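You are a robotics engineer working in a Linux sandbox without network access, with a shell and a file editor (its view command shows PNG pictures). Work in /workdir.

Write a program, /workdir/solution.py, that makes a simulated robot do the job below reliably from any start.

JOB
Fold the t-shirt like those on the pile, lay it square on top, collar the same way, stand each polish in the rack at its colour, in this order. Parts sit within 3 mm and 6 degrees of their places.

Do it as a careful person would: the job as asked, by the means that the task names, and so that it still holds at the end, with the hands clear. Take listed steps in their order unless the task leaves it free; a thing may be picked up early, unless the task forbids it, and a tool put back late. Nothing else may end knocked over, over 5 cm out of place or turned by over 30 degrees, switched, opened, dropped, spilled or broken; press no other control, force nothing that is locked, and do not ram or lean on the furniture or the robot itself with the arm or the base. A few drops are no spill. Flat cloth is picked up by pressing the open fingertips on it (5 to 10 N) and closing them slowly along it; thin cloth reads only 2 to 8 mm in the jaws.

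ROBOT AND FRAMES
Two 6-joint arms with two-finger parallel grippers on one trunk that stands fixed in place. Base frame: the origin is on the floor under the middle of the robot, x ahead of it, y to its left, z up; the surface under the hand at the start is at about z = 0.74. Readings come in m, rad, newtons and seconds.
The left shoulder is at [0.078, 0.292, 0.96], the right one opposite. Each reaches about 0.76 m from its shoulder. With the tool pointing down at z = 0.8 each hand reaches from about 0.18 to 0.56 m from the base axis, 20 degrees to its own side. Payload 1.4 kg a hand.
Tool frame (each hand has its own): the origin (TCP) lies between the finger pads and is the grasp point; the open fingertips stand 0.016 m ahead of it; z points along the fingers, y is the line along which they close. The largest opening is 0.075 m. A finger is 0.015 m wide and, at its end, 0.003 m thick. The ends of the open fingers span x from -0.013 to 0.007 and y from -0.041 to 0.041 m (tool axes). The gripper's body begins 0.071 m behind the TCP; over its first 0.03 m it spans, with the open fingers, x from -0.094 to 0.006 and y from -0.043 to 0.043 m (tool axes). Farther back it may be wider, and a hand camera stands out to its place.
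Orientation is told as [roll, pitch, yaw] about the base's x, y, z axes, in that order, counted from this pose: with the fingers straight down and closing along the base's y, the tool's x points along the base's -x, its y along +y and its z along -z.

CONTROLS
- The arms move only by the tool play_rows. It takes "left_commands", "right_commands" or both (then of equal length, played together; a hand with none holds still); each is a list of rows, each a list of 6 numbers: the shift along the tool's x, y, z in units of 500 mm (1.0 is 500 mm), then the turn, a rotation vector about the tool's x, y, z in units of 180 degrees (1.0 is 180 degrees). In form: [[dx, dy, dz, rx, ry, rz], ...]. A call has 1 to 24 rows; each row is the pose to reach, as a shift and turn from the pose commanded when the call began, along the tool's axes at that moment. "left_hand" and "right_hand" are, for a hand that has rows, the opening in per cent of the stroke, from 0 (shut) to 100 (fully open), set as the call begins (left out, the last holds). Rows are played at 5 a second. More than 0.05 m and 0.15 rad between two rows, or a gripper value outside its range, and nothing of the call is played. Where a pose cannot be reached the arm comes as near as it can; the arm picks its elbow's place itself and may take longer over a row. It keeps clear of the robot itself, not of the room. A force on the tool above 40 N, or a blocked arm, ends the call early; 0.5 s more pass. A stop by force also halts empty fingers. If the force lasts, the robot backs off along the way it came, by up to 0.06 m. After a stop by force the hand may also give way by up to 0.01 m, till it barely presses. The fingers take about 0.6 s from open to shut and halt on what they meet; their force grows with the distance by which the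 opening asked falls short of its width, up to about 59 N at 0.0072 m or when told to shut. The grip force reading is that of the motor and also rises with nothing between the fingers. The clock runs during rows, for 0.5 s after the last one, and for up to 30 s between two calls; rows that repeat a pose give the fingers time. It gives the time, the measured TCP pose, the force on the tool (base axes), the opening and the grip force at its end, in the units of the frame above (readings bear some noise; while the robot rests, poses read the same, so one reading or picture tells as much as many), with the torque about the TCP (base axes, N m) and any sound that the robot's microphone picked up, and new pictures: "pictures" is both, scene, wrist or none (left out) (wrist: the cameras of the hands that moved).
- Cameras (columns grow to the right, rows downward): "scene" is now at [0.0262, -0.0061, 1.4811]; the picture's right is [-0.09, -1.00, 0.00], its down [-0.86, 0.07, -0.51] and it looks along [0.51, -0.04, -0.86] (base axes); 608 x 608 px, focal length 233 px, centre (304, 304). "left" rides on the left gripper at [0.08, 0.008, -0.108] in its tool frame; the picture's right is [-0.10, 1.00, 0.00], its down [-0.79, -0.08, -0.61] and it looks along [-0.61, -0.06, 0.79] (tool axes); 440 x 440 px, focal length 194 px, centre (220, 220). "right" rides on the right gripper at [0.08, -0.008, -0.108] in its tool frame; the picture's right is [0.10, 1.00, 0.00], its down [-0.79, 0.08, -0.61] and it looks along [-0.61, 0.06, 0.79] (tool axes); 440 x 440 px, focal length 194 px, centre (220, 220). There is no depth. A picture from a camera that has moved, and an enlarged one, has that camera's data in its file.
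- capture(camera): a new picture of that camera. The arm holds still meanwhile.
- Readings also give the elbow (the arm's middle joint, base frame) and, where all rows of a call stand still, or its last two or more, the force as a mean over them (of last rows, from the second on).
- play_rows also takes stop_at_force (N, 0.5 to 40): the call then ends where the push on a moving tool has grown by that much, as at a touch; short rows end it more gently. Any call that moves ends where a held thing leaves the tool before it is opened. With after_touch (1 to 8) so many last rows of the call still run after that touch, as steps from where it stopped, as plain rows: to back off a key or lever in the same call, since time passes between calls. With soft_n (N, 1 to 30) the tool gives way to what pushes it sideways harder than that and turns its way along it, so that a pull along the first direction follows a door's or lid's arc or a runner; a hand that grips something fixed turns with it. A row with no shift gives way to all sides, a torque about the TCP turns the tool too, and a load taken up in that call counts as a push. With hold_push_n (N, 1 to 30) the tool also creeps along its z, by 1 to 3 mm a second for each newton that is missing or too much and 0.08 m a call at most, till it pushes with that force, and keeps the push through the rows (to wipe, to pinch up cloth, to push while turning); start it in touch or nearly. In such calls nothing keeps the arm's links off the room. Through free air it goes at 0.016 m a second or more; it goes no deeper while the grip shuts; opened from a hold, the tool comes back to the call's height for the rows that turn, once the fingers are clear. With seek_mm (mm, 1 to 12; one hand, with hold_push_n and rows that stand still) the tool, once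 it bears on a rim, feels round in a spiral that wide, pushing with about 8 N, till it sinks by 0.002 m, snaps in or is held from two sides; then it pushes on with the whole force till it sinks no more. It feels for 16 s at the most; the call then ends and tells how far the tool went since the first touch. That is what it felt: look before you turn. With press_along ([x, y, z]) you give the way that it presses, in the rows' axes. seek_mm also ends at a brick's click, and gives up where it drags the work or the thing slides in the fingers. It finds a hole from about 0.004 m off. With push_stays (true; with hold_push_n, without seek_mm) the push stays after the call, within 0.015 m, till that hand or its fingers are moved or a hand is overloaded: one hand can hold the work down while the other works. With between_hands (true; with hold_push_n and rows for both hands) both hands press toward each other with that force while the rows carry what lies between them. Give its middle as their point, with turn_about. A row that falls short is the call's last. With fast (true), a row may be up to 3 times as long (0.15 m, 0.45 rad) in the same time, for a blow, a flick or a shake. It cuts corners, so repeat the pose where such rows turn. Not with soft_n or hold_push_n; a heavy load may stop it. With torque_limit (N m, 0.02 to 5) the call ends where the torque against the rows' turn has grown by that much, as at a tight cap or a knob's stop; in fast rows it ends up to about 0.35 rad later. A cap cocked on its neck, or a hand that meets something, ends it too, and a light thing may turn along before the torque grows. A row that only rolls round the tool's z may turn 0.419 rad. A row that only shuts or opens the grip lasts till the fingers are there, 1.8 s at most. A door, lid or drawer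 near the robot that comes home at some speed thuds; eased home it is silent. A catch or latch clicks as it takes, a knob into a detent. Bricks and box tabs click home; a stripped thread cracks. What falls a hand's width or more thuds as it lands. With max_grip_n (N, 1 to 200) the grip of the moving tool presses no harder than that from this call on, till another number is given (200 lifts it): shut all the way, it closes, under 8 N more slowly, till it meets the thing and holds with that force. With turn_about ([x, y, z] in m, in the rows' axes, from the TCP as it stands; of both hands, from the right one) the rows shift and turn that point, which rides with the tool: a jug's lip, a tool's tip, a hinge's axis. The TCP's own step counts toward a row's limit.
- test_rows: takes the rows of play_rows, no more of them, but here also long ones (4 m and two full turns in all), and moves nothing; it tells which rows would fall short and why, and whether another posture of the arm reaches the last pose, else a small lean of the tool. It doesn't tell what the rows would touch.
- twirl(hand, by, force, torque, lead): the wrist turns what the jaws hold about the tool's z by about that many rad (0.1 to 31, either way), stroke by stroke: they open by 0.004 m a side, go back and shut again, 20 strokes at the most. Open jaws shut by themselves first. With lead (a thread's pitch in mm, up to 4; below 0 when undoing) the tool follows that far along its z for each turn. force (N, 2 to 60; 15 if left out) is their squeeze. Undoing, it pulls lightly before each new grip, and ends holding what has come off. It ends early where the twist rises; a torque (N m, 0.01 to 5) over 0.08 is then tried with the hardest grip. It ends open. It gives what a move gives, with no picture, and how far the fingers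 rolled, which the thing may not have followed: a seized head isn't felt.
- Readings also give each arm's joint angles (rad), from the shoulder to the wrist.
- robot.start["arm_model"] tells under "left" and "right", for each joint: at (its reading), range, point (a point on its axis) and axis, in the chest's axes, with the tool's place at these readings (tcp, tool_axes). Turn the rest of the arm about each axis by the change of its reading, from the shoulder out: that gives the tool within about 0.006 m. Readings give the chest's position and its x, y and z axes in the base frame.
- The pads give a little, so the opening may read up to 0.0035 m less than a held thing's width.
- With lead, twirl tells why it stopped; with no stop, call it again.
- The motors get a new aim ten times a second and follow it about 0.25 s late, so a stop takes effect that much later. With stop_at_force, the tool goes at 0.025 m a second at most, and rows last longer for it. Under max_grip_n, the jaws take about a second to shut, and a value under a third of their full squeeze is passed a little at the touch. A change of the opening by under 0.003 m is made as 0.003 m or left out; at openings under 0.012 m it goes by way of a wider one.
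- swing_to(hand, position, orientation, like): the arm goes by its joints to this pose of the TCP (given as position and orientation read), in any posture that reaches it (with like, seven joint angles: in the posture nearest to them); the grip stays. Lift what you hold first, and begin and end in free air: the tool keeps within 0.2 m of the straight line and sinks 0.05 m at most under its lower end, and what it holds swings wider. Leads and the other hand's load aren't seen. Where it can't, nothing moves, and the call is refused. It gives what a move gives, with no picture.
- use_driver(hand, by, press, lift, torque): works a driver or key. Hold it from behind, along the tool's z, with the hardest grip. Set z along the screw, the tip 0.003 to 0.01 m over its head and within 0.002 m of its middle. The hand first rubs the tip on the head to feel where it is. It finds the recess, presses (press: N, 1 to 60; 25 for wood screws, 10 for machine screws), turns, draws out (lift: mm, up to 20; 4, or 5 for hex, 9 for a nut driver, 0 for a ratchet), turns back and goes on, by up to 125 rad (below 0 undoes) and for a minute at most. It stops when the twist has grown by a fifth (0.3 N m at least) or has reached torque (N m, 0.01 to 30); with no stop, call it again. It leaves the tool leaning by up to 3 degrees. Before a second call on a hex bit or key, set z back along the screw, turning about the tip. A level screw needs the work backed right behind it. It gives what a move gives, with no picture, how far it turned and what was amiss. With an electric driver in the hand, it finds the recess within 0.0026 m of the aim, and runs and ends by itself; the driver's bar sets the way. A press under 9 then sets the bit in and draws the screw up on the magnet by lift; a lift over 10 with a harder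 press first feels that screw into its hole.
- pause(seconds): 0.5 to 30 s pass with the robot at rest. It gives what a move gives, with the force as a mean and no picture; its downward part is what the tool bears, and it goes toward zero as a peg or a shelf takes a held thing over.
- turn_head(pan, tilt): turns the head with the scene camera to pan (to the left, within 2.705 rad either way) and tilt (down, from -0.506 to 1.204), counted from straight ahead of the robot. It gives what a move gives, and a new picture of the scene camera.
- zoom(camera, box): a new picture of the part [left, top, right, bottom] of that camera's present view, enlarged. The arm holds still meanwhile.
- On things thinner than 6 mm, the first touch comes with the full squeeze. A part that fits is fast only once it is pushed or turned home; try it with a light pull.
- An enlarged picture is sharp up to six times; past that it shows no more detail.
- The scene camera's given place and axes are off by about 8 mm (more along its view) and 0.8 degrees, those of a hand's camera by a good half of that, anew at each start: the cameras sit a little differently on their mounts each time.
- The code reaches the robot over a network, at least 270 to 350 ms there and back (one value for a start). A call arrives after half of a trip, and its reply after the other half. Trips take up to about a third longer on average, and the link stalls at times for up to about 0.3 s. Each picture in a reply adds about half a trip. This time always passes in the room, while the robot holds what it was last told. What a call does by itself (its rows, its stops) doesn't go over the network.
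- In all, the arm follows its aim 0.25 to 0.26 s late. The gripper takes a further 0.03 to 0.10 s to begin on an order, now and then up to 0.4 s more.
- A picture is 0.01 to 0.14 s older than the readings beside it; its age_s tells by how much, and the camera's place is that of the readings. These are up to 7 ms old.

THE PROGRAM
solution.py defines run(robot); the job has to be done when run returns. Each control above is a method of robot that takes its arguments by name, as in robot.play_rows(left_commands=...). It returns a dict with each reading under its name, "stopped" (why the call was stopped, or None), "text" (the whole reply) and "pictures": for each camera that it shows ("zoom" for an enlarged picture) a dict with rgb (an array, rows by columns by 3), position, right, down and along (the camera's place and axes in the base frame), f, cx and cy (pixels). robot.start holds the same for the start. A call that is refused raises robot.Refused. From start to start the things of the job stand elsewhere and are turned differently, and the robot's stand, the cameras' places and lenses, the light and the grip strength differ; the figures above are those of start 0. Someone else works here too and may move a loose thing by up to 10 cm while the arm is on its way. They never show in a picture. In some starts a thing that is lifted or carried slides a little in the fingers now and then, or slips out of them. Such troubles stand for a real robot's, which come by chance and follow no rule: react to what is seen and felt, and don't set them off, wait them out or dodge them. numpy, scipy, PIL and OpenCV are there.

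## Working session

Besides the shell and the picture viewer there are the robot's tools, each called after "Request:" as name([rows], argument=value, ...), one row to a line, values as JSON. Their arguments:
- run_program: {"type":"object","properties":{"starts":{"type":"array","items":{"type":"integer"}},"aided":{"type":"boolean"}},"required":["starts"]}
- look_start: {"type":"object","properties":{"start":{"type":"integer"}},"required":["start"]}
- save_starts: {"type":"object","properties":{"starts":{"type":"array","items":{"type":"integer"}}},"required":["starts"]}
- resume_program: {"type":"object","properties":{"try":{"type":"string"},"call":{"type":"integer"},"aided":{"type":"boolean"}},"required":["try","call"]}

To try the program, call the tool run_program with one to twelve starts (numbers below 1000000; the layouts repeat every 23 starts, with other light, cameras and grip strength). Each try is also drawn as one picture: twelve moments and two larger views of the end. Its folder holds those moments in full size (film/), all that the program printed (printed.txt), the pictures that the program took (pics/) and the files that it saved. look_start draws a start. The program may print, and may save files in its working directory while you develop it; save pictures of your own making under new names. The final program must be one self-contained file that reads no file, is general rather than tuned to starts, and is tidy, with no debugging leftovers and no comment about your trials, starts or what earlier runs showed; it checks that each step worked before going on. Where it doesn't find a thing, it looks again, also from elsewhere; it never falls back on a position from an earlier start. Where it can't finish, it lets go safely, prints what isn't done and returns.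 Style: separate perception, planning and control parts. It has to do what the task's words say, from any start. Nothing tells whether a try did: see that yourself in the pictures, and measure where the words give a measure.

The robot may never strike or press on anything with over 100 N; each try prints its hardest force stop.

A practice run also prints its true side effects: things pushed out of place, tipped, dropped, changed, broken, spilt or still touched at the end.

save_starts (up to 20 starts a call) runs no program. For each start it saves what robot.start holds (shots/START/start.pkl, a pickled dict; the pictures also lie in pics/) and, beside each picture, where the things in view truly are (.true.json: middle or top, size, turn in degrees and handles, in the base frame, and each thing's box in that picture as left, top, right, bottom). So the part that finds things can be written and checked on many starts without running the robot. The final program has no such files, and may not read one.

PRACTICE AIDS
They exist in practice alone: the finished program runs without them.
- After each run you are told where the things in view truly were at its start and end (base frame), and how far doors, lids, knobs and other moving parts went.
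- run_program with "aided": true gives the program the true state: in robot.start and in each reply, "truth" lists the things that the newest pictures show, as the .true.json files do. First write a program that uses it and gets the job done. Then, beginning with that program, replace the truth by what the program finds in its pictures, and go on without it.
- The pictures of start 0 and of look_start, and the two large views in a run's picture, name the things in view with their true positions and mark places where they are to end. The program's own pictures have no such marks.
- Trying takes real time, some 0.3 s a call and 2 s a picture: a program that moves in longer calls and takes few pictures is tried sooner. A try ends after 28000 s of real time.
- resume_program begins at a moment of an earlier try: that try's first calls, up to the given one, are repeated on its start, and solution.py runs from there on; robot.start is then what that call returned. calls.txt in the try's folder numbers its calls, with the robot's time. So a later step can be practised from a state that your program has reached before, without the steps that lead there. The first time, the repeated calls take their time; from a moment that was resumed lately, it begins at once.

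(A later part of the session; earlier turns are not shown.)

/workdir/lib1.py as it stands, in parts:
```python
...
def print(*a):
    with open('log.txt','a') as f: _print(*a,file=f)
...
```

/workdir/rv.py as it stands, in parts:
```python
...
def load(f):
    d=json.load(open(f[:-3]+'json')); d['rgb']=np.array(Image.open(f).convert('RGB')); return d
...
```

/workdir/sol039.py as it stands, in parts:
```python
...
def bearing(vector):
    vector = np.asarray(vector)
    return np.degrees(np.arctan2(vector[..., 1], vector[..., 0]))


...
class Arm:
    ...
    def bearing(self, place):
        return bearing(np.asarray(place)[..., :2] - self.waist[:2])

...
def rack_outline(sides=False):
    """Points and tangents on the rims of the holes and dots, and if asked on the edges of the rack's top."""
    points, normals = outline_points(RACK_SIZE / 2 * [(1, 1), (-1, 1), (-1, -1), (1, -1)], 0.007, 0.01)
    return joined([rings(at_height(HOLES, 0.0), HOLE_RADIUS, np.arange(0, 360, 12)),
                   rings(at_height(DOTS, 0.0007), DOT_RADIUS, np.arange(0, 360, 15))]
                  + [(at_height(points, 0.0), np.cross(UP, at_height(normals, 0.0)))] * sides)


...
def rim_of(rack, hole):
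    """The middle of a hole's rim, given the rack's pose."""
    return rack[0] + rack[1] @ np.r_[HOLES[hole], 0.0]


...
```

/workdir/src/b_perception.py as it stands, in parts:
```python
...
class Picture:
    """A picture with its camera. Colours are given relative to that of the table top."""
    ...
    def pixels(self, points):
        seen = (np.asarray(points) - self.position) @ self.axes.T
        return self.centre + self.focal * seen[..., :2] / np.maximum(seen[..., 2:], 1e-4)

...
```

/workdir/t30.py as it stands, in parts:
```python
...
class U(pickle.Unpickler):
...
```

```bash
cd /workdir && ls runs/043_start4016/ ; ls runs/043_start4016/pics | tail -30; cat src/dbg.py; cat t30.py; cat mont.py; ls t4*.py t5*.py; head -50 t57.py t58.py
```

```text
a_half.png
c_laid.png
calls.txt
d_end.png
d_top.png
film
film.png
log.txt
pics
printed.txt
record.pkl
solution.py
321_zoom.json
321_zoom.png
328_left.json
328_left.png
330_zoom.json
330_zoom.png
338_zoom.json
338_zoom.png
339_scene.json
339_scene.png
340_zoom.json
340_zoom.png
342_left.json
342_left.png
343_zoom.json
343_zoom.png
349_zoom.json
349_zoom.png
351_left.json
351_left.png
352_zoom.json
352_zoom.png
356_zoom.json
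356_zoom.png
359_left.json
359_left.png
360_zoom.json
360_zoom.png
364_zoom.json
364_zoom.png


# ---------------------------------------------------------------- debugging wrapper (never in the final file)
import pickle, sys, traceback, time
np.set_printoptions(precision=4, suppress=True, linewidth=200)
def log(*a):
    with open('log.txt', 'a') as f: print(*a, file=f)
Frame.__repr__ = lambda s: f'F({s.origin[0]:.4f},{s.origin[1]:.4f},{s.angle:.1f})'
RECORD = []; LIMIT = [1e9]
_play = Arms.play
def play(s, poses, opening=None, **o):
    if s.reply['clock'] > LIMIT[0]: raise KeyboardInterrupt
    done = _play(s, poses, opening, **o); r = s.reply
    f = sys._getframe(1)
    while f.f_code.co_name in ('follow', 'travel', 'stay', 'press', 'park', 'look', 'settle'): f = f.f_back
    tag = f'{f.f_code.co_name}:{f.f_lineno}'
    for h in poses:
        p, R = s.reading(h); cp, cR = poses[h][-1]
        log(f"{r['clock']:6.1f} {tag} {h[0]}{len(poses[h])} p", np.round(s.pose(h)[0], 3), 'err', np.round(1000 * (p - cp)).astype(int), 'rot', np.round(np.degrees(turn_between(cR, R))).astype(int),
            'F', np.round(r[h + '_ft_force']).astype(int), 'gap', round(1000 * r[h + '_finger_gap'], 1), round(r[h + '_finger_force']), r['stopped'] or '')
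    std = ('clock', 'left_', 'right_', 'chest', 'head pan', 'left joints allow', 'right joints allow', 'truth', 'pictures', 'stops so far')
    extra = [l for l in r['text'].split('\n') if not l.startswith(std)]
    if extra: log('    TEXT', extra)
    if o.get('pictures'):
        for t in r.get('truth', []):
            if t['name'].startswith('folded') and f.f_code.co_name not in ('take', 'sight', 'stand'): log('   truth', t['centre'], t['yaw'] + 90)
        if f.f_code.co_name in ('view_pile', 'pat', 'edges'): log('   rel', rel(r.get('truth', [])))
    RECORD.append((tag, {h: poses[h][-1] for h in poses}, {h: s.models[h].error for h in HANDS}, {k: v for k, v in r.items() if k not in ('text',)}))
    return done
Arms.play = play
LOOKS = []
_look = Head.look
def look(s, *a):
    z = s.robot.zoom
    class R:
        def zoom(self, **k):
            r = z(**k); self.r = r; return r
    real, s.robot = s.robot, R()
    try: p = _look(s, *a)
    finally: rr, s.robot = s.robot, real
    LOOKS.append((sys._getframe(1).f_code.co_name, rr.r['pictures']['zoom'], s.colour, s.error, rr.r.get('truth', []), rr.r.get('clock')))
    for t in rr.r.get('truth', []):
        if t['name'].startswith('folded'): log('   truth', t['centre'], t['yaw'] + 90)
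    return p
Head.look = look
SHOTS = []
def plain(p): return dict(rgb=np.clip(p.rgb * 150, 0, 255).round().astype(np.uint8), position=p.position, right=p.axes[0], down=p.axes[1], along=p.axes[2], f=p.focal, cx=p.centre[0] + 0.5, cy=p.centre[1] + 0.5)
def keep(tag, job, picture, **more):
    SHOTS.append(dict(tag=tag, picture=plain(picture), hand=job.arms.pose('left'), clock=job.arms.reply['clock'], **{k: plain(v) if isinstance(v, Picture) else v for k, v in more.items()}))
def calibrate_left(arms, f):
    target = Target(f.find_shirt(), f.shirt); hand = 'left'; shots = []
    for place, heading, tilt, towards in CALIBRATION_VIEWS[hand]:
        arms.travel({hand: arms.models[hand].nearest(place, attitude(heading, tilt * unit(towards)))})
        arms.stay([hand], pictures="wrist"); shots.append((arms.reading(hand), arms.reply["pictures"][hand]))
    colour = table_colour(shots[0][1])
    arms.models[hand], agreement = calibrated(hand, [(reading, Picture(data, colour)) for reading, data in shots], target); arms.colours[hand] = colour
def dump(**more):
    pickle.dump(dict(shots=SHOTS, record=RECORD, looks=LOOKS, **more), open('record.pkl', 'wb'))
def snap(picture, name, frame, z, reach):
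    g = frame.to_base(np.stack(np.mgrid[reach:-reach:400j, reach:-reach:400j], -1))
    im = np.clip(np.nan_to_num(picture.colours(at_height(g, z))) * [230, 200, 160], 0, 255).astype(np.uint8).copy()
    for a in (-1, 1):
        for b in (-1, 1): cv2.circle(im, (int(200 - b * 0.1075 / reach * 200), int(200 - a * 0.122 / reach * 200)), 2, (255, 0, 0), -1)
    cv2.imwrite(name + '.png', im[..., ::-1])
def variant(robot, starts):
    for i, s in enumerate(starts):
        if abs(robot.start['left_position'][0] - KEYS[s][0]) + abs(robot.start['left_position'][1] - KEYS[s][1]) < 0.002: return i
    return 0
def test(arms, way):
    r = arms.robot.test_rows(**{h + '_commands': arms.rows(h, way[h]) for h in way})
    return [l for l in r['text'].split('\n') if not l.startswith(('clock', 'left_', 'right_', 'chest', 'head pan', 'truth', 'pictures'))]
def rel(tr):
    sl = sorted([t for t in tr if t['name'].startswith('folded')], key=lambda t: t['centre'][2]); sh = [t for t in tr if t['name'] == 'green t-shirt']
    if not sl or not sh or sh[0]['centre'][2] < 0.76: return ''
    top = Frame(sl[-1]['centre'], sl[-1]['yaw'] + 90); sh = sh[0]
    f = lambda p: np.round(1000 * np.r_[top.to_local(p), p[2] - 0.782]).astype(int).tolist()
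    return dict(c=f(sh['centre']), corners=sorted(f(p) for p in sh['corners']), neck=f(sh['neck']) if 'neck' in sh else None, top=round(1000 * (sh['top_z'] - 0.782)), open=sh['lies_open'])
def pat(f, fold):
    f.arms.stay(['right'], pictures='wrist')
    poses = fold.over_pile(0.075, 0.02)
    f.arms.follow(by_hand([fold.over_pile(0.075, h) for h in (0.11, 0.07)]), opening=0.04)
    f.arms.follow({h: [p] + [f.arms.models[h].pressing(p, -3 * UP)] * 3 for h, p in poses.items()}, 0.015)
    f.arms.follow(by_hand([fold.over_pile(0.075, h) for h in (0.03, 0.05, 0.08, 0.12)]), 0.025)
def edges(f):
    for i, (a, l) in enumerate(((0.11, 0.1), (-0.125, -0.105))):
        picture = f.view_pile(f.pile.point(a, l)); keep('edge', f, picture, pile=f.pile.row, truth=f.arms.reply.get('truth')); snap(picture, f'e_edge{i}', f.pile, 0.79, 0.2)
import pickle,sys,numpy as np,json,glob
np.set_printoptions(suppress=True,linewidth=200)
class U(pickle.Unpickler):
    def find_class(s,m,n):
        try: return super().find_class(m,n)
        except Exception: return type(n,(),{'__init__':lambda s,*a:None,'__new__':lambda c,*a:object.__new__(c)})
def rel(tr):
    sl=sorted([t for t in tr if t['name'].startswith('folded')],key=lambda t:t['centre'][2]); sh=[t for t in tr if t['name']=='green t-shirt']
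    if not sl or not sh: return 'n/a'
    top=sl[-1]; sh=sh[0]; a=np.radians(top['yaw']+90); R=np.array([[np.cos(a),np.sin(a)],[-np.sin(a),np.cos(a)]])
    f=lambda p:np.round(1000*np.r_[R@(np.array(p[:2])-top['centre'][:2]),p[2]-0.782]).astype(int).tolist()
    return dict(c=f(sh['centre']),corners=[f(p) for p in sh['corners']],neck=f(sh['neck']),top=round(1000*(sh['top_z']-0.782)),open=sh['lies_open'])
if __name__=='__main__':
  for s in [1,4,5,7,11,12,15]:
    r=U(open(f'runs/023_start{s}/record.pkl','rb')).load()
    L=r['looks']
    for name,pic,col,err,tr,*c in L:
        if name in('return_pile',) or (name=='fold_onto_pile' and pic is [l for l in L if l[0]=='fold_onto_pile'][-1][1]):
            print(s,name[:4],rel(tr))
  for s in range(6):
    for f in glob.glob(f'shots/{s}/pics/*scene*.true.json'):
        t=json.load(open(f)); t=t if isinstance(t,list) else t.get('things',t)
        print(s,[(x['centre'],x.get('yaw')) for x in t if x['name'].startswith('folded')])
import sys
from PIL import Image, ImageDraw
import os
def mont(files,out,cols=3,size=None):
    ims=[Image.open(f).convert('RGB') for f in files]
    if size: ims=[i.resize((size,int(size*i.height/i.width)),Image.LANCZOS) for i in ims]
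    w=max(i.width for i in ims);h=max(i.height for i in ims)
    rows=(len(ims)+cols-1)//cols
    M=Image.new('RGB',(w*min(cols,len(ims)),h*rows))
    for k,(i,f) in enumerate(zip(ims,files)):
        ImageDraw.Draw(i).text((3,3),f.replace('runs/','').replace('pics/',''),fill=(255,0,0))
        M.paste(i,(k%cols*w,k//cols*h))
    M.save(out)
if __name__=='__main__':
    mont(sys.argv[3:],'/workdir/m.png',int(sys.argv[1]),int(sys.argv[2]) or None)
t4.py
t40.py
t41.py
t42.py
t43.py
t44.py
t45.py
t46.py
t47.py
t48.py
t49.py
t5.py
t50.py
t51.py
t52.py
t53.py
t54.py
t55.py
t56.py
t57.py
t58.py
==> t57.py <==
import sys,glob,os,numpy as np,importlib,cv2,pickle
from PIL import Image, ImageDraw
from t30 import U
from rv import load,views
S=importlib.import_module('sol039')
NECK={3036:-3,3037:-3,3038:-4,3039:-15,3040:-9,3041:-34,3042:-13,3043:-5,3044:-5,3045:-11,3046:1,3047:-12}
def rect(p,fr,z,r=0.3,n=400):
    g=fr.to_base(np.stack(np.mgrid[r:-r:n*1j,r:-r:n*1j],-1))
    return np.clip(np.nan_to_num(p.colours(S.at_height(g,z)))*[230,200,160],0,255).astype(np.uint8).copy()
out=[];ims=[]
for d in sorted(glob.glob('runs/039_*')):
    P=sorted(glob.glob(d+'/pics/*.png')); laid,last,z0,_=views(d); i=P.index(laid)
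    sc=load(sorted(glob.glob(d+'/pics/*_scene.png'))[1]); col=S.table_colour(sc); err=S.head_camera_error(S.Picture(sc,col))
    pz=S.Picture(load(z0),col).corrected(err)
    sh=S.Shirt(pz,S.find_garment(pz,(0.5,-0.14),(0.36,0.4),S.CLOTH_TOP))
    p=S.Picture(load(P[i-2]),col).corrected(err)
    g=S.find_garment(p,S.HALF_FOLD_PLACE.origin,(0.36,0.3),0.748); h=S.HalfFolded(p,g,sh)
    e,_=S.find_print(p,sh.pattern,g.emblem,0.748,np.arange(0,360,6))
    k=int(d[-4:]); print(k,'frame',h.frame.row.round(3),'print-frame',round(S.wrap(e.angle-h.frame.angle),1),'emb',(1000*h.frame.to_local(e.origin)).round(),'len',round(h.length,3),'neck',NECK[k])
    im=rect(p,h.frame,0.748)
    for a in (0.075,-0.1): cv2.circle(im,(int(200-0.11/0.3*200),int(200-a/0.3*200)),3,(255,0,0),-1)
    cv2.line(im,(200,0),(200,400),(255,255,0),1)
    I=Image.fromarray(im); ImageDraw.Draw(I).text((3,3),f'{k} neck {NECK[k]}',fill=(255,0,0)); ims.append(I)
M=Image.new('RGB',(1600,1200))
for k,I in enumerate(ims): M.paste(I,(k%4*400,k//4*400))
M.save('m.png')

==> t58.py <==
import sys,glob,os,numpy as np,importlib,cv2
from PIL import Image
from t30 import U
from rv import load
from scipy.spatial.transform import Rotation
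S=importlib.import_module('sol039')
r=U(open('runs/040_start3041/record.pkl','rb')).load()
l=r['looks'][0]; p=S.Picture(l[1],l[2]).corrected(l[3]); sh=S.Shirt(p,S.find_garment(p,(0.5,-0.14),(0.36,0.4),S.CLOTH_TOP)); flat=p
half=S.Frame((0.502,-0.063),74.35)
ims=[]
for hand,f in (('left','163_left'),('right','164_right')):
    recs=[x for x in r['record'] if hand in (x[3].get('pictures') or {})]
    rep=recs[0][3]; d0=rep['pictures'][hand]; col=S.table_colour(d0)
    R=Rotation.from_euler('xyz',rep[hand+'_orientation']).as_matrix()@S.TOOL_DOWN; t=np.array(rep[hand+'_position'])+S.TIP*R[:,2]
    p0=S.Picture(d0); M=R.T@p0.axes.T; m=R.T@(p0.position-t)
    p=S.Picture(load(f'runs/042_start3041/pics/{f}.png'),col); R=p.axes.T@np.linalg.inv(M); u,_,v=np.linalg.svd(R); R=u@v; t=p.position-R@m
    arm=S.Arm(hand,r['record'][-1][2][hand]); p=p.corrected(arm.camera_error((t,R),p.position)); tips=arm.true((t,R))[0]
    print(hand,'tips',half.to_local(tips).round(4),tips[2].round(4))
    for z in (0.745,0.748,0.752):
        fr,like=S.find_print(p,sh.pattern,half.point(-0.039,0.03),z,half.angle+np.arange(-12,13,6))
        print(z,half.to_local(fr.origin).round(4),round(S.wrap(fr.angle-half.angle),1),round(like,3),'grip',fr.to_local(tips).round(4))
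    g=half.to_base(np.stack(np.mgrid[0.2:-0.2:600j,0.25:-0.15:600j],-1))
    ims.append(np.clip(np.nan_to_num(p.colours(S.at_height(g,0.748)))*[230,200,160],0,255).astype(np.uint8))
print('neck',half.to_local(np.array([0.514,0.048])))
Image.fromarray(np.hstack(ims)).save('m.png')
```

```bash
cd /workdir && cat > t59.py <<'E'
import sys,glob,os,numpy as np,importlib,cv2
from PIL import Image, ImageDraw
from t30 import U
S=importlib.import_module(sys.argv[2] if len(sys.argv)>2 else 'sol039')
r=U(open(f'runs/{sys.argv[1]}/record.pkl','rb')).load()
def pic(d):
    p=S.Picture(d); p.rgb=d['rgb'].astype(np.float32)/150; return p
ims=[]
for s in r['shots']:
    if s['tag']=='see' and 'rack_pose' in s:
        p=pic(s['picture']); rack=s['rack_pose']
        tr=[t for t in s['truth'] if 'rack' in t['name']]
        pts,_=S.rack_outline(True); px=p.pixels(rack[0]+pts@rack[1].T)
        k=3
        im=cv2.resize(s['picture']['rgb'],None,fx=k,fy=k,interpolation=cv2.INTER_CUBIC)
        for x,y in px: cv2.circle(im,(int((x+.5)*k),int((y+.5)*k)),1,(255,0,0),-1)
        c=p.pixels(S.rim_of(rack,s['hole']))
        x0,y0=int(c[0]*k)-300,int(c[1]*k)-350
        ims.append(Image.fromarray(im).crop((x0,y0,x0+600,y0+600)))
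        print(s['hole'],rack[0].round(4),round(S.bearing(rack[1][:,0]),1),np.degrees(rack[1][:2,2]).round(1),[(t.get('centre'),t.get('yaw')) for t in tr])
print([t for t in s.get('truth',[])][:3])
M=Image.new('RGB',(1800,1200))
for i,I in enumerate(ims[-6:]): M.paste(I,(i%3*600,i//3*600))
M.save('m.png')
E
python3 t59.py 043_start4016
```

```text
3 [0.6966 0.2433 0.7606] 53.2 [-0.4  0.2] [([0.691, 0.243, 0.75], 53.0)]
4 [0.6912 0.2413 0.7607] 53.9 [-0.4  0.4] [([0.687, 0.243, 0.75], 54.0)]
0 [0.6878 0.2445 0.7617] 52.0 [-0.3  0.2] [([0.683, 0.244, 0.75], 52.0)]
1 [0.6846 0.2426 0.7621] 54.1 [-0.3  0.1] [([0.68, 0.244, 0.75], 54.0)]
2 [0.6796 0.2437 0.7635] 54.0 [0.1 1.1] [([0.678, 0.245, 0.75], 55.0)]
2 [0.6795 0.2441 0.7634] 54.1 [0.3 0.9] [([0.678, 0.245, 0.75], 55.0)]
2 [0.6796 0.2435 0.7633] 54.0 [0.2 1.1] [([0.678, 0.245, 0.75], 55.0)]
2 [0.6798 0.2461 0.7637] 54.2 [0.1 1.2] [([0.678, 0.245, 0.75], 55.0)]
[{'name': 'green t-shirt', 'centre': [0.511, -0.554, 0.793], 'corners': [[0.608, -0.686, 0.789], [0.639, -0.473, 0.781], [0.421, -0.432, 0.804], [0.379, -0.601, 0.812]], 'top_z': 0.822, 'own_corners': [[0.633, -0.524, 0.782], [0.615, -0.623, 0.782], [0.552, -0.55, 0.783], [0.553, -0.571, 0.787]], 'lies_open': 0.3, 'neck': [0.628, -0.579, 0.784]}, {'name': 'party rack', 'centre': [0.677, 0.245, 0.75], 'size': [0.15, 0.11, 0.02], 'yaw': 54.0, 'tilt': 0, 'foot_top_z': [0.74, 0.76]}, {'name': 'party polish', 'centre': [0.433, 0.34, 0.766], 'size': [0.024, 0.024, 0.052], 'yaw': 30.0, 'tilt': 0, 'foot_top_z': [0.74, 0.792]}]
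```

View /workdir/m.png

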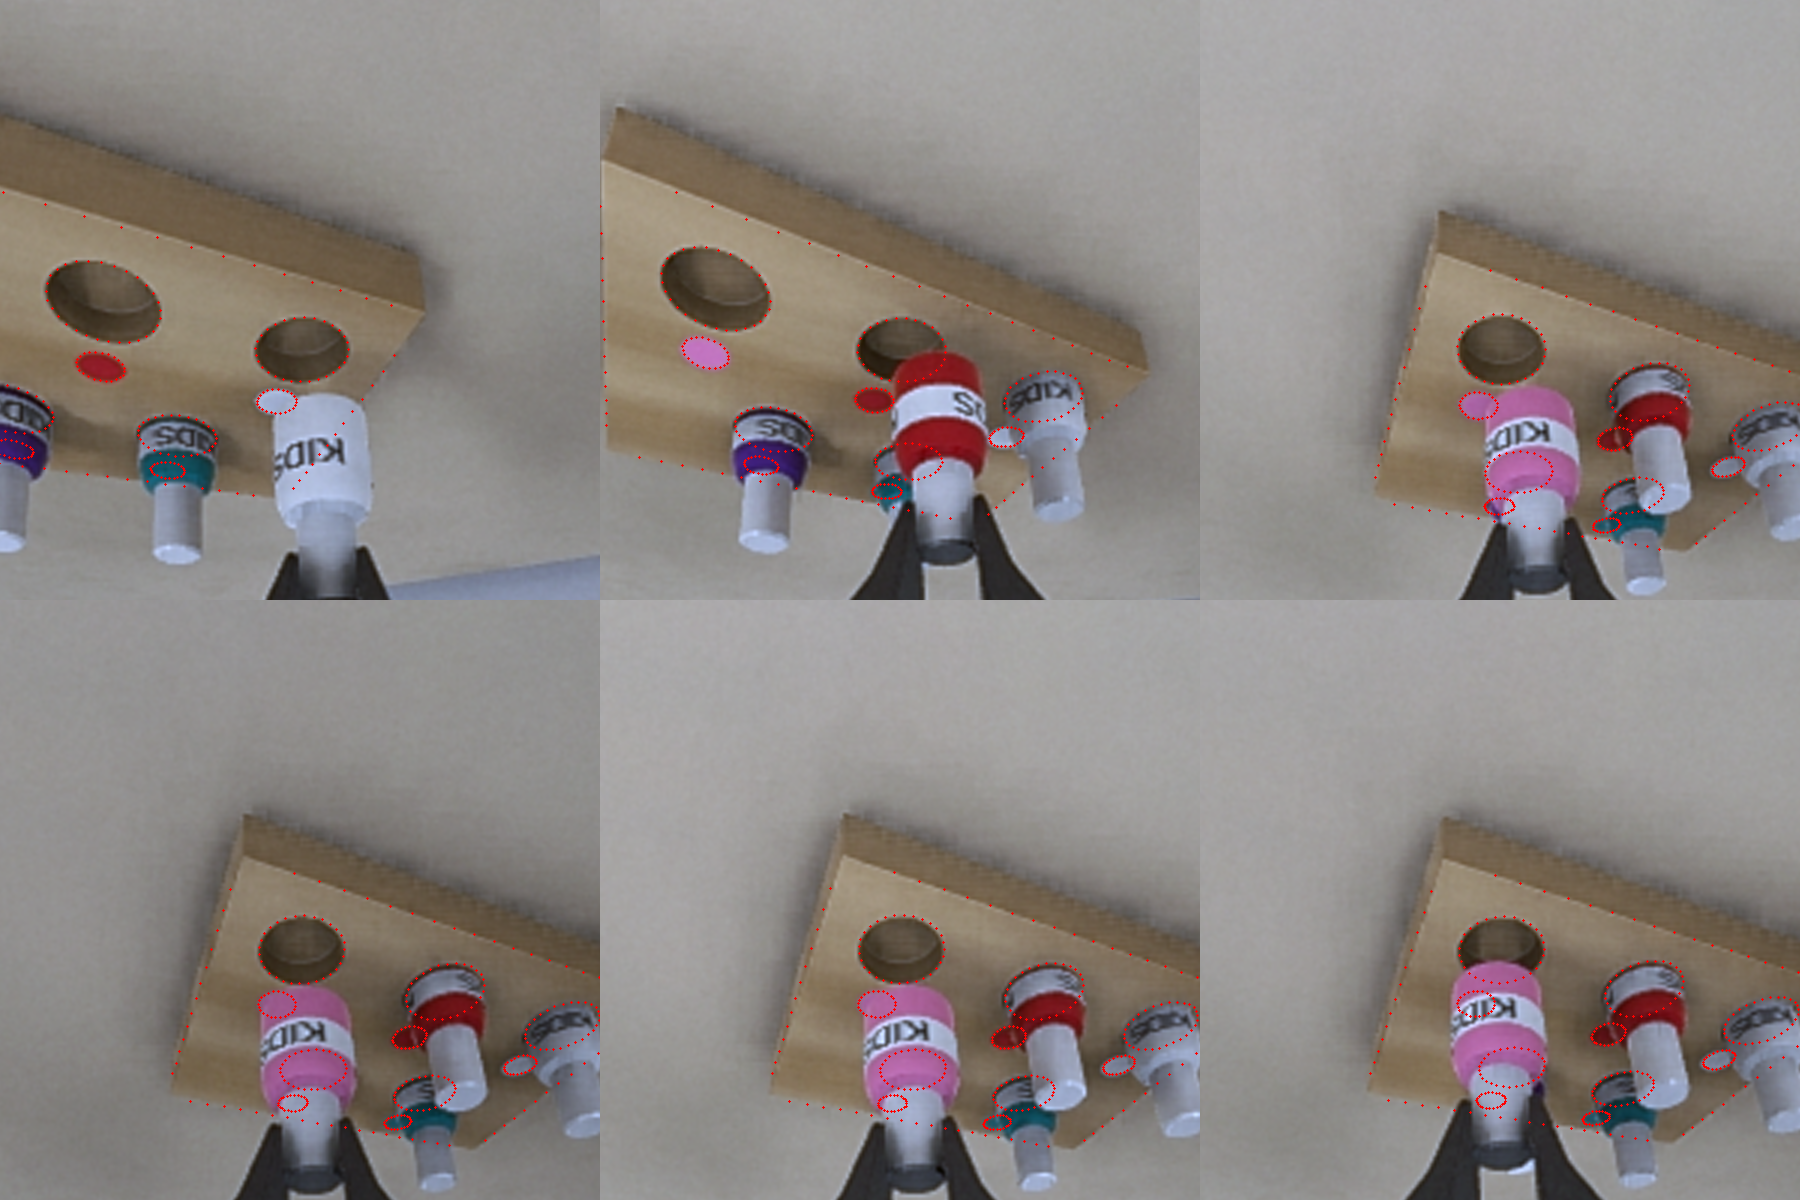

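```bash
cd /workdir && cat t56.py; python3 t56.py 043; grep -n -i -E "stop|force|TEXT" runs/043_start4020/log.txt | head; grep -n pause runs/043_start4020/calls.txt; python3 mont.py 4 400 runs/043*/c_laid.png
```

```text
import sys,glob,numpy as np,importlib
from t30 import U
S=importlib.import_module('solution')
for run in sys.argv[1:]:
  A=[]
  for d in sorted(glob.glob(f'runs/{run}_*')):
    r=U(open(d+'/record.pkl','rb')).load()
    l=r['looks'][0]; p=S.Picture(l[1],l[2]).corrected(l[3])
    sh=S.Shirt(p,S.find_garment(p,(0.5,-0.14),(0.36,0.4),S.CLOTH_TOP))
    for s in r['shots']:
        if s['tag']=='laid':
            p=S.Picture(s['picture'],150.); pile=S.Frame(s['pile'],s['pile'][2])
            laid=S.PileMark(sh.pattern,S.LAID_TOP,S.LAID_PRINT).find(p,pile,0.05,30)
            if not laid: print(d,'none'); continue
            g=S.find_garment(p,pile.origin,(0.25,0.25),S.LAID_TOP-0.008)
            le=g.edge(pile.moved(turn=90),np.arange(-0.08,0.081,0.01)); he=g.edge(pile.moved(turn=180),np.arange(-0.08,0.081,0.01)); re=g.edge(pile.moved(turn=-90),np.arange(-0.08,0.081,0.01))
            L=pile.to_local(g.points)
            a=np.r_[1000*pile.to_local(laid.origin),S.wrap(laid.angle-pile.angle),le[1],he[1],re[1],1000*le[0],1000*he[0],1000*re[0],1000*L.max(0),1000*L.min(0)]; A.append(a); print(d[5:],a.round(1))
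  print(run,'mean',np.mean(A,0).round(1)); print(run,'std',np.std(A,0).round(1))
043_start4014 [   5.6   16.7    4.8    2.5   -1.1    3.6  119.4  113.8   99.8  132.8  123.8 -116.2 -103.4]
043_start4015 [  -1.3    9.     2.9    2.2    1.5   -0.2  117.4   99.5  105.5  136.6  123.8 -120.4 -107. ]
043_start4016 [   0.4    9.3    2.7    4.2    1.4   -4.6  121.6   96.8   98.4  124.2  127.1 -120.4 -108.5]
043_start4017 [   3.6    5.4    2.7    0.6    7.7   -2.   109.7  103.5  103.5  127.6  111.  -117.6 -107.4]
043_start4018 [  -4.7   11.3    4.9    2.6    4.2    0.6  121.7  101.5   98.6  124.9  126.3 -118.2 -100.7]
043_start4019 [  -3.3   12.4    0.8    6.8   -1.4    6.   115.8  108.   103.7  113.9  125.1 -122.3 -109.7]
043_start4020 [   1.8    9.7    2.4    4.     3.7   -2.4  111.8  102.3  101.4  130.9  119.6 -118.3 -104.3]
043_start4021 [   5.3   11.2    1.7    5.3    1.    -0.2  127.2  114.8   99.3  122.   134.2 -119.3 -102.1]
043_start4022 [   1.1    8.8    2.2    1.7    3.1   -2.   114.5  100.   106.5  124.   117.4 -121.7 -109. ]
043_start4023 [  17.7    8.3    4.2   -3.5   -0.1   -4.5  116.5  108.2  101.   131.4  121.7 -112.8 -105.7]
043_start4024 [  -1.4    7.6    1.2   -4.5   -0.5   -1.8  111.8  101.8  104.2  126.6  121.2 -123.3 -107.2]
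043_start4030 [  -4.3    4.7    1.4    0.9   -1.2   -3.8  110.9  104.   100.4  126.7  113.  -119.8 -110.6]
043 mean [   1.7    9.5    2.7    1.9    1.5   -1.   116.5  104.5  101.9  126.8  122.  -119.2 -106.3]
043 std [5.9 3.1 1.3 3.1 2.6 3.1 5.  5.4 2.6 5.6 6.  2.7 3. ]
167:167 397.8 s pause
```

View /workdir/m.png

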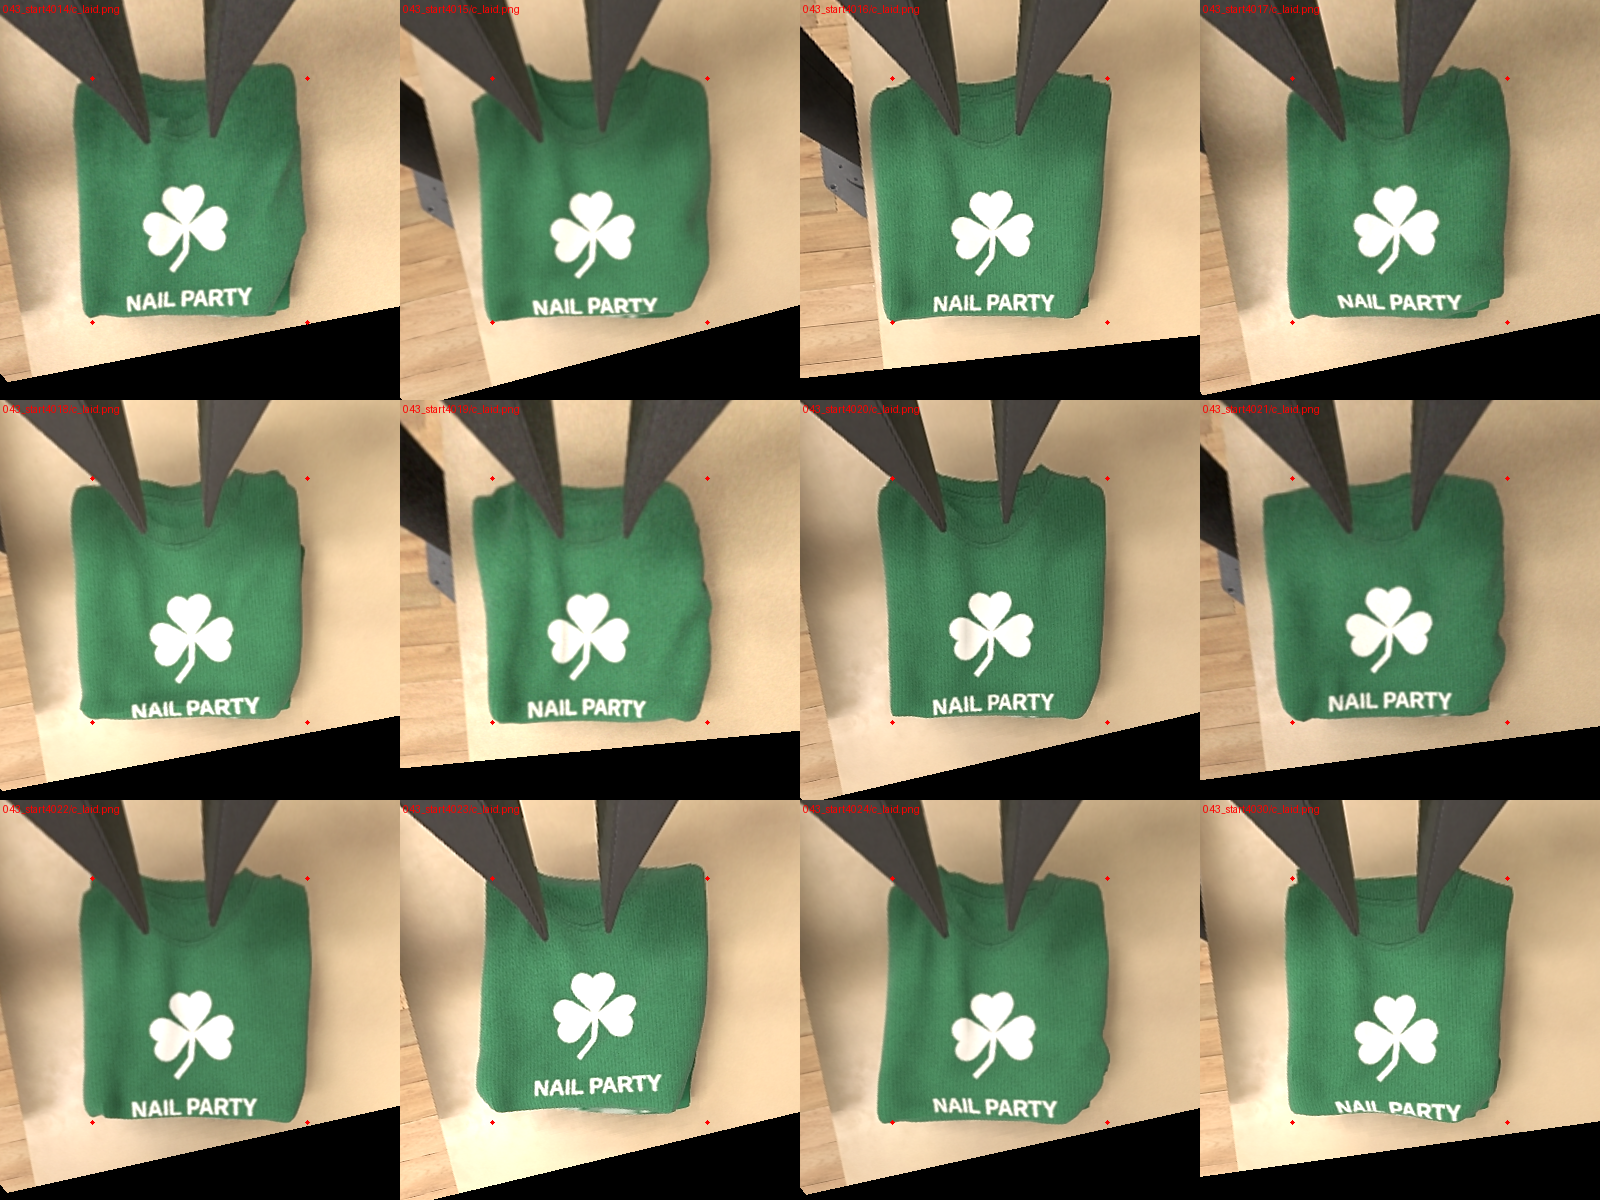

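```bash
cd /workdir && python3 t56.py 037 038 | grep -E "mean|std"; cat tr.py; grep -h "rel " runs/043*/log.txt | head -30; sed -n 160,172p runs/043_start4020/calls.txt | cut -c1-200; grep -n -E "^ *39[0-9]\." runs/043_start4020/log.txt; grep -n -A32 "^def lies_neatly" src/b_perception.py
```

```text
037 mean [  -2.4    2.    -0.1    0.4   -2.8   -0.1  111.2  110.4  103.1  123.6  115.  -125.1 -111. ]
037 std [ 4.5  2.7  2.4  1.8  4.5  3.3  2.  10.1  9.   5.5  3.1  7.9 14.5]
038 mean [  -4.7    1.2   -2.1   -1.2   -4.    -2.2  108.9  107.3  100.1  124.5  114.4 -126.2 -105.9]
038 std [4.7 3.6 2.4 2.6 3.1 2.  2.1 5.7 4.2 6.7 3.1 7.1 3.8]
import numpy as np
D={3036:([0.466,-0.561],[0.586,-0.559],[0.478,-0.565],-85),3037:([0.418,-0.562],[0.531,-0.601],[0.42,-0.566],-106),3038:([0.405,-0.549],[0.523,-0.573],[0.415,-0.558],-96),3039:([0.443,-0.6],[0.559,-0.626],[0.441,-0.594],-98),3040:([0.429,-0.611],[0.54,-0.655],[0.435,-0.614],-107),3041:([0.439,-0.569],[0.529,-0.652],[0.45,-0.571],-118),3042:([0.395,-0.552],[0.503,-0.608],[0.403,-0.56],-109),3043:([0.399,-0.55],[0.514,-0.522],[0.413,-0.555],-69),3044:([0.437,-0.611],[0.552,-0.622],[0.444,-0.617],-90),3045:([0.52,-0.568],[0.624,-0.631],[0.52,-0.575],-113),3046:([0.45,-0.489],[0.566,-0.469],[0.458,-0.491],-79),3047:([0.477,-0.571],[0.586,-0.511],[0.482,-0.572],-54)}
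for k,(c,n,p,a) in D.items():
    a=np.radians(a+90); R=np.array([[np.cos(a),np.sin(a)],[-np.sin(a),np.cos(a)]])
    print(k,(1000*R@(np.array(c)-p)).round(),(1000*R@(np.array(n)-p)).round())
   rel 
   rel 
   rel 
   rel 
   rel {'c': [7, 12, 12], 'corners': [[-110, 108, 21], [-103, -63, 28], [120, 116, 7], [122, -90, 12]], 'neck': [126, 22, 0], 'top': 41, 'open': 0.29}
   rel {'c': [-2, 13, 11], 'corners': [[-116, 113, 17], [-114, -57, 28], [110, -92, 12], [111, 118, -3]], 'neck': [118, 20, 2], 'top': 41, 'open': 0.29}
   rel {'c': [-2, 13, 11], 'corners': [[-115, 114, 16], [-114, -57, 27], [110, -93, 11], [114, 113, 5]], 'neck': [118, 18, 2], 'top': 41, 'open': 0.29}
   rel {'c': [-2, 13, 11], 'corners': [[-115, 114, 16], [-114, -57, 27], [110, -93, 11], [114, 113, 5]], 'neck': [118, 18, 2], 'top': 41, 'open': 0.29}
   rel 
   rel 
   rel 
   rel {'c': [3, 7, 13], 'corners': [[-112, 101, 30], [-102, -80, 33], [95, 127, 17], [119, -96, 0]], 'neck': [123, 13, 7], 'top': 43, 'open': 0.29}
   rel {'c': [-2, 9, 13], 'corners': [[-118, 102, 29], [-107, -78, 33], [90, 130, 16], [115, -96, 4]], 'neck': [118, 16, 7], 'top': 42, 'open': 0.29}
   rel {'c': [-2, 5, 13], 'corners': [[-115, 101, 28], [-109, -79, 32], [106, 112, 0], [111, -104, 4]], 'neck': [119, 7, 8], 'top': 42, 'open': 0.29}
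   rel {'c': [-2, 5, 13], 'corners': [[-115, 101, 28], [-109, -79, 32], [106, 112, 0], [111, -104, 4]], 'neck': [119, 7, 8], 'top': 42, 'open': 0.29}
   rel 
   rel 
   rel 
   rel 
   rel {'c': [3, 14, 11], 'corners': [[-115, 109, 23], [-113, -66, 29], [105, 128, -7], [130, -89, 9]], 'neck': [123, 18, 3], 'top': 39, 'open': 0.3}
   rel {'c': [5, 14, 11], 'corners': [[-112, -64, 29], [-112, 112, 22], [108, 127, -8], [130, -92, 8]], 'neck': [124, 16, 2], 'top': 39, 'open': 0.3}
   rel {'c': [5, 10, 11], 'corners': [[-112, -67, 29], [-111, 108, 22], [111, 118, 0], [130, -96, 8]], 'neck': [124, 11, 2], 'top': 39, 'open': 0.3}
   rel {'c': [5, 9, 11], 'corners': [[-113, -66, 30], [-110, 108, 22], [112, 117, -1], [129, -97, 7]], 'neck': [125, 11, 2], 'top': 40, 'open': 0.3}
   rel {'c': [5, 9, 11], 'corners': [[-113, -66, 30], [-110, 108, 22], [112, 117, -1], [129, -97, 7]], 'neck': [125, 11, 2], 'top': 40, 'open': 0.3}
   rel 
   rel 
   rel 
   rel 
   rel {'c': [0, 4, 13], 'corners': [[-117, 98, 18], [-89, -91, 40], [106, 113, 8], [120, -92, 16]], 'neck': [124, 8, 2], 'top': 51, 'open': 0.28}
   rel {'c': [-5, 6, 12], 'corners': [[-119, 105, 17], [-100, -84, 30], [105, 111, 7], [110, -96, 18]], 'neck': [118, 3, 3], 'top': 50, 'open': 0.29}
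160 380.8 s play_rows
161 381.9 s play_rows
162 389.0 s play_rows
163 391.7 s play_rows
164 393.1 s play_rows
165 394.6 s play_rows
166 395.9 s play_rows
167 397.8 s pause
168 399.3 s play_rows
169 401.3 s play_rows
170 406.9 s play_rows
171 408.4 s play_rows
172 409.4 s play_rows
314: 391.7 go:1342 r9 p [ 0.248 -0.563  0.771] err [0 0 1] rot [0 0 0] F [ 0 -2  3] gap 0.0 41 
315: 393.1 push:1620 r3 p [ 0.249 -0.564  0.753] err [1 0 1] rot [0 0 0] F [0 0 2] gap 0.0 42 
316: 394.6 shove:1374 r3 p [ 0.282 -0.568  0.753] err [1 0 1] rot [0 0 0] F [-1  1  1] gap 0.0 42 
318: 397.8 shove:1374 r2 p [ 0.29  -0.577  0.749] err [-12   8   0] rot [ 0  0 -4] F [-1  0  0] gap 0.0 42 
319: 399.3 push:1624 r3 p [ 0.25  -0.561  0.753] err [ 1  2 -2] rot [1 0 0] F [ 2 -3 -2] gap 0.0 42 
228:def lies_neatly(picture, pile, shirt):
229-    """Whether the shirt's print shows on the pile, smooth, square and in its place, and no cloth hangs far over."""
230-    laid = PileMark(shirt.pattern, LAID_TOP, LAID_PRINT).find(picture, pile, 0.05, 30)
231-    if not laid:
232-        return False
233-    cloth = find_garment(picture, pile.origin, (0.25, 0.25), LAID_TOP - 0.008)
234-    overhang = abs(pile.to_local(cloth.points)).max(0) - (PILE_LENGTH / 2, PILE_WIDTH / 2)
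235-    log('NEAT', (1000 * pile.to_local(laid.origin)).round(), round(laid.angle - pile.angle, 1), (1000 * overhang).round())  #DBG
236-    return laid.near(pile, 0.025, 8) and overhang.max() < 0.025
237-
238-
239-def pile_points(pile):
240-    return at_height(grid(pile, PILE_LENGTH / 2 - 0.02, PILE_WIDTH / 2 - 0.02, 0.005).reshape(-1, 2), PILE_TOP)
241-
242-
243-def has_moved(picture, points):
244-    """Whether the bare table shows at many of the points at which there was cloth."""
245-    red, green, blue = np.nan_to_num(picture.colours(points)).T
246-    log('BARE', np.mean((red > 0.5) & (abs(red - green) < 0.1 * red) & (abs(red - blue) < 0.15 * red)))  #DBG
247-    return np.mean((red > 0.5) & (abs(red - green) < 0.1 * red) & (abs(red - blue) < 0.15 * red)) > 0.025
248-
249-
250-class Target:
251-    """The flat shirt as a calibration target: the distance from each place to an edge of its green."""
252-    STEP = 0.001
253-
254-    def __init__(self, picture, shirt):
255-        places = grid(Frame(shirt.frame.point(shirt.length / 2), 0), 0.36, 0.36, self.STEP)
256-        green = greenness(picture.colours(at_height(places, CLOTH_TOP))) > 0.22
257-        green = patches(green, 1)[0]
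258-        inside, outside = ndimage.distance_transform_edt(green), ndimage.distance_transform_edt(~green)
259-        self.corner = places[0, 0]
260-        self.distances = ndimage.gaussian_filter(np.where(green, 0.5 - inside, outside - 0.5), 1) * self.STEP
```

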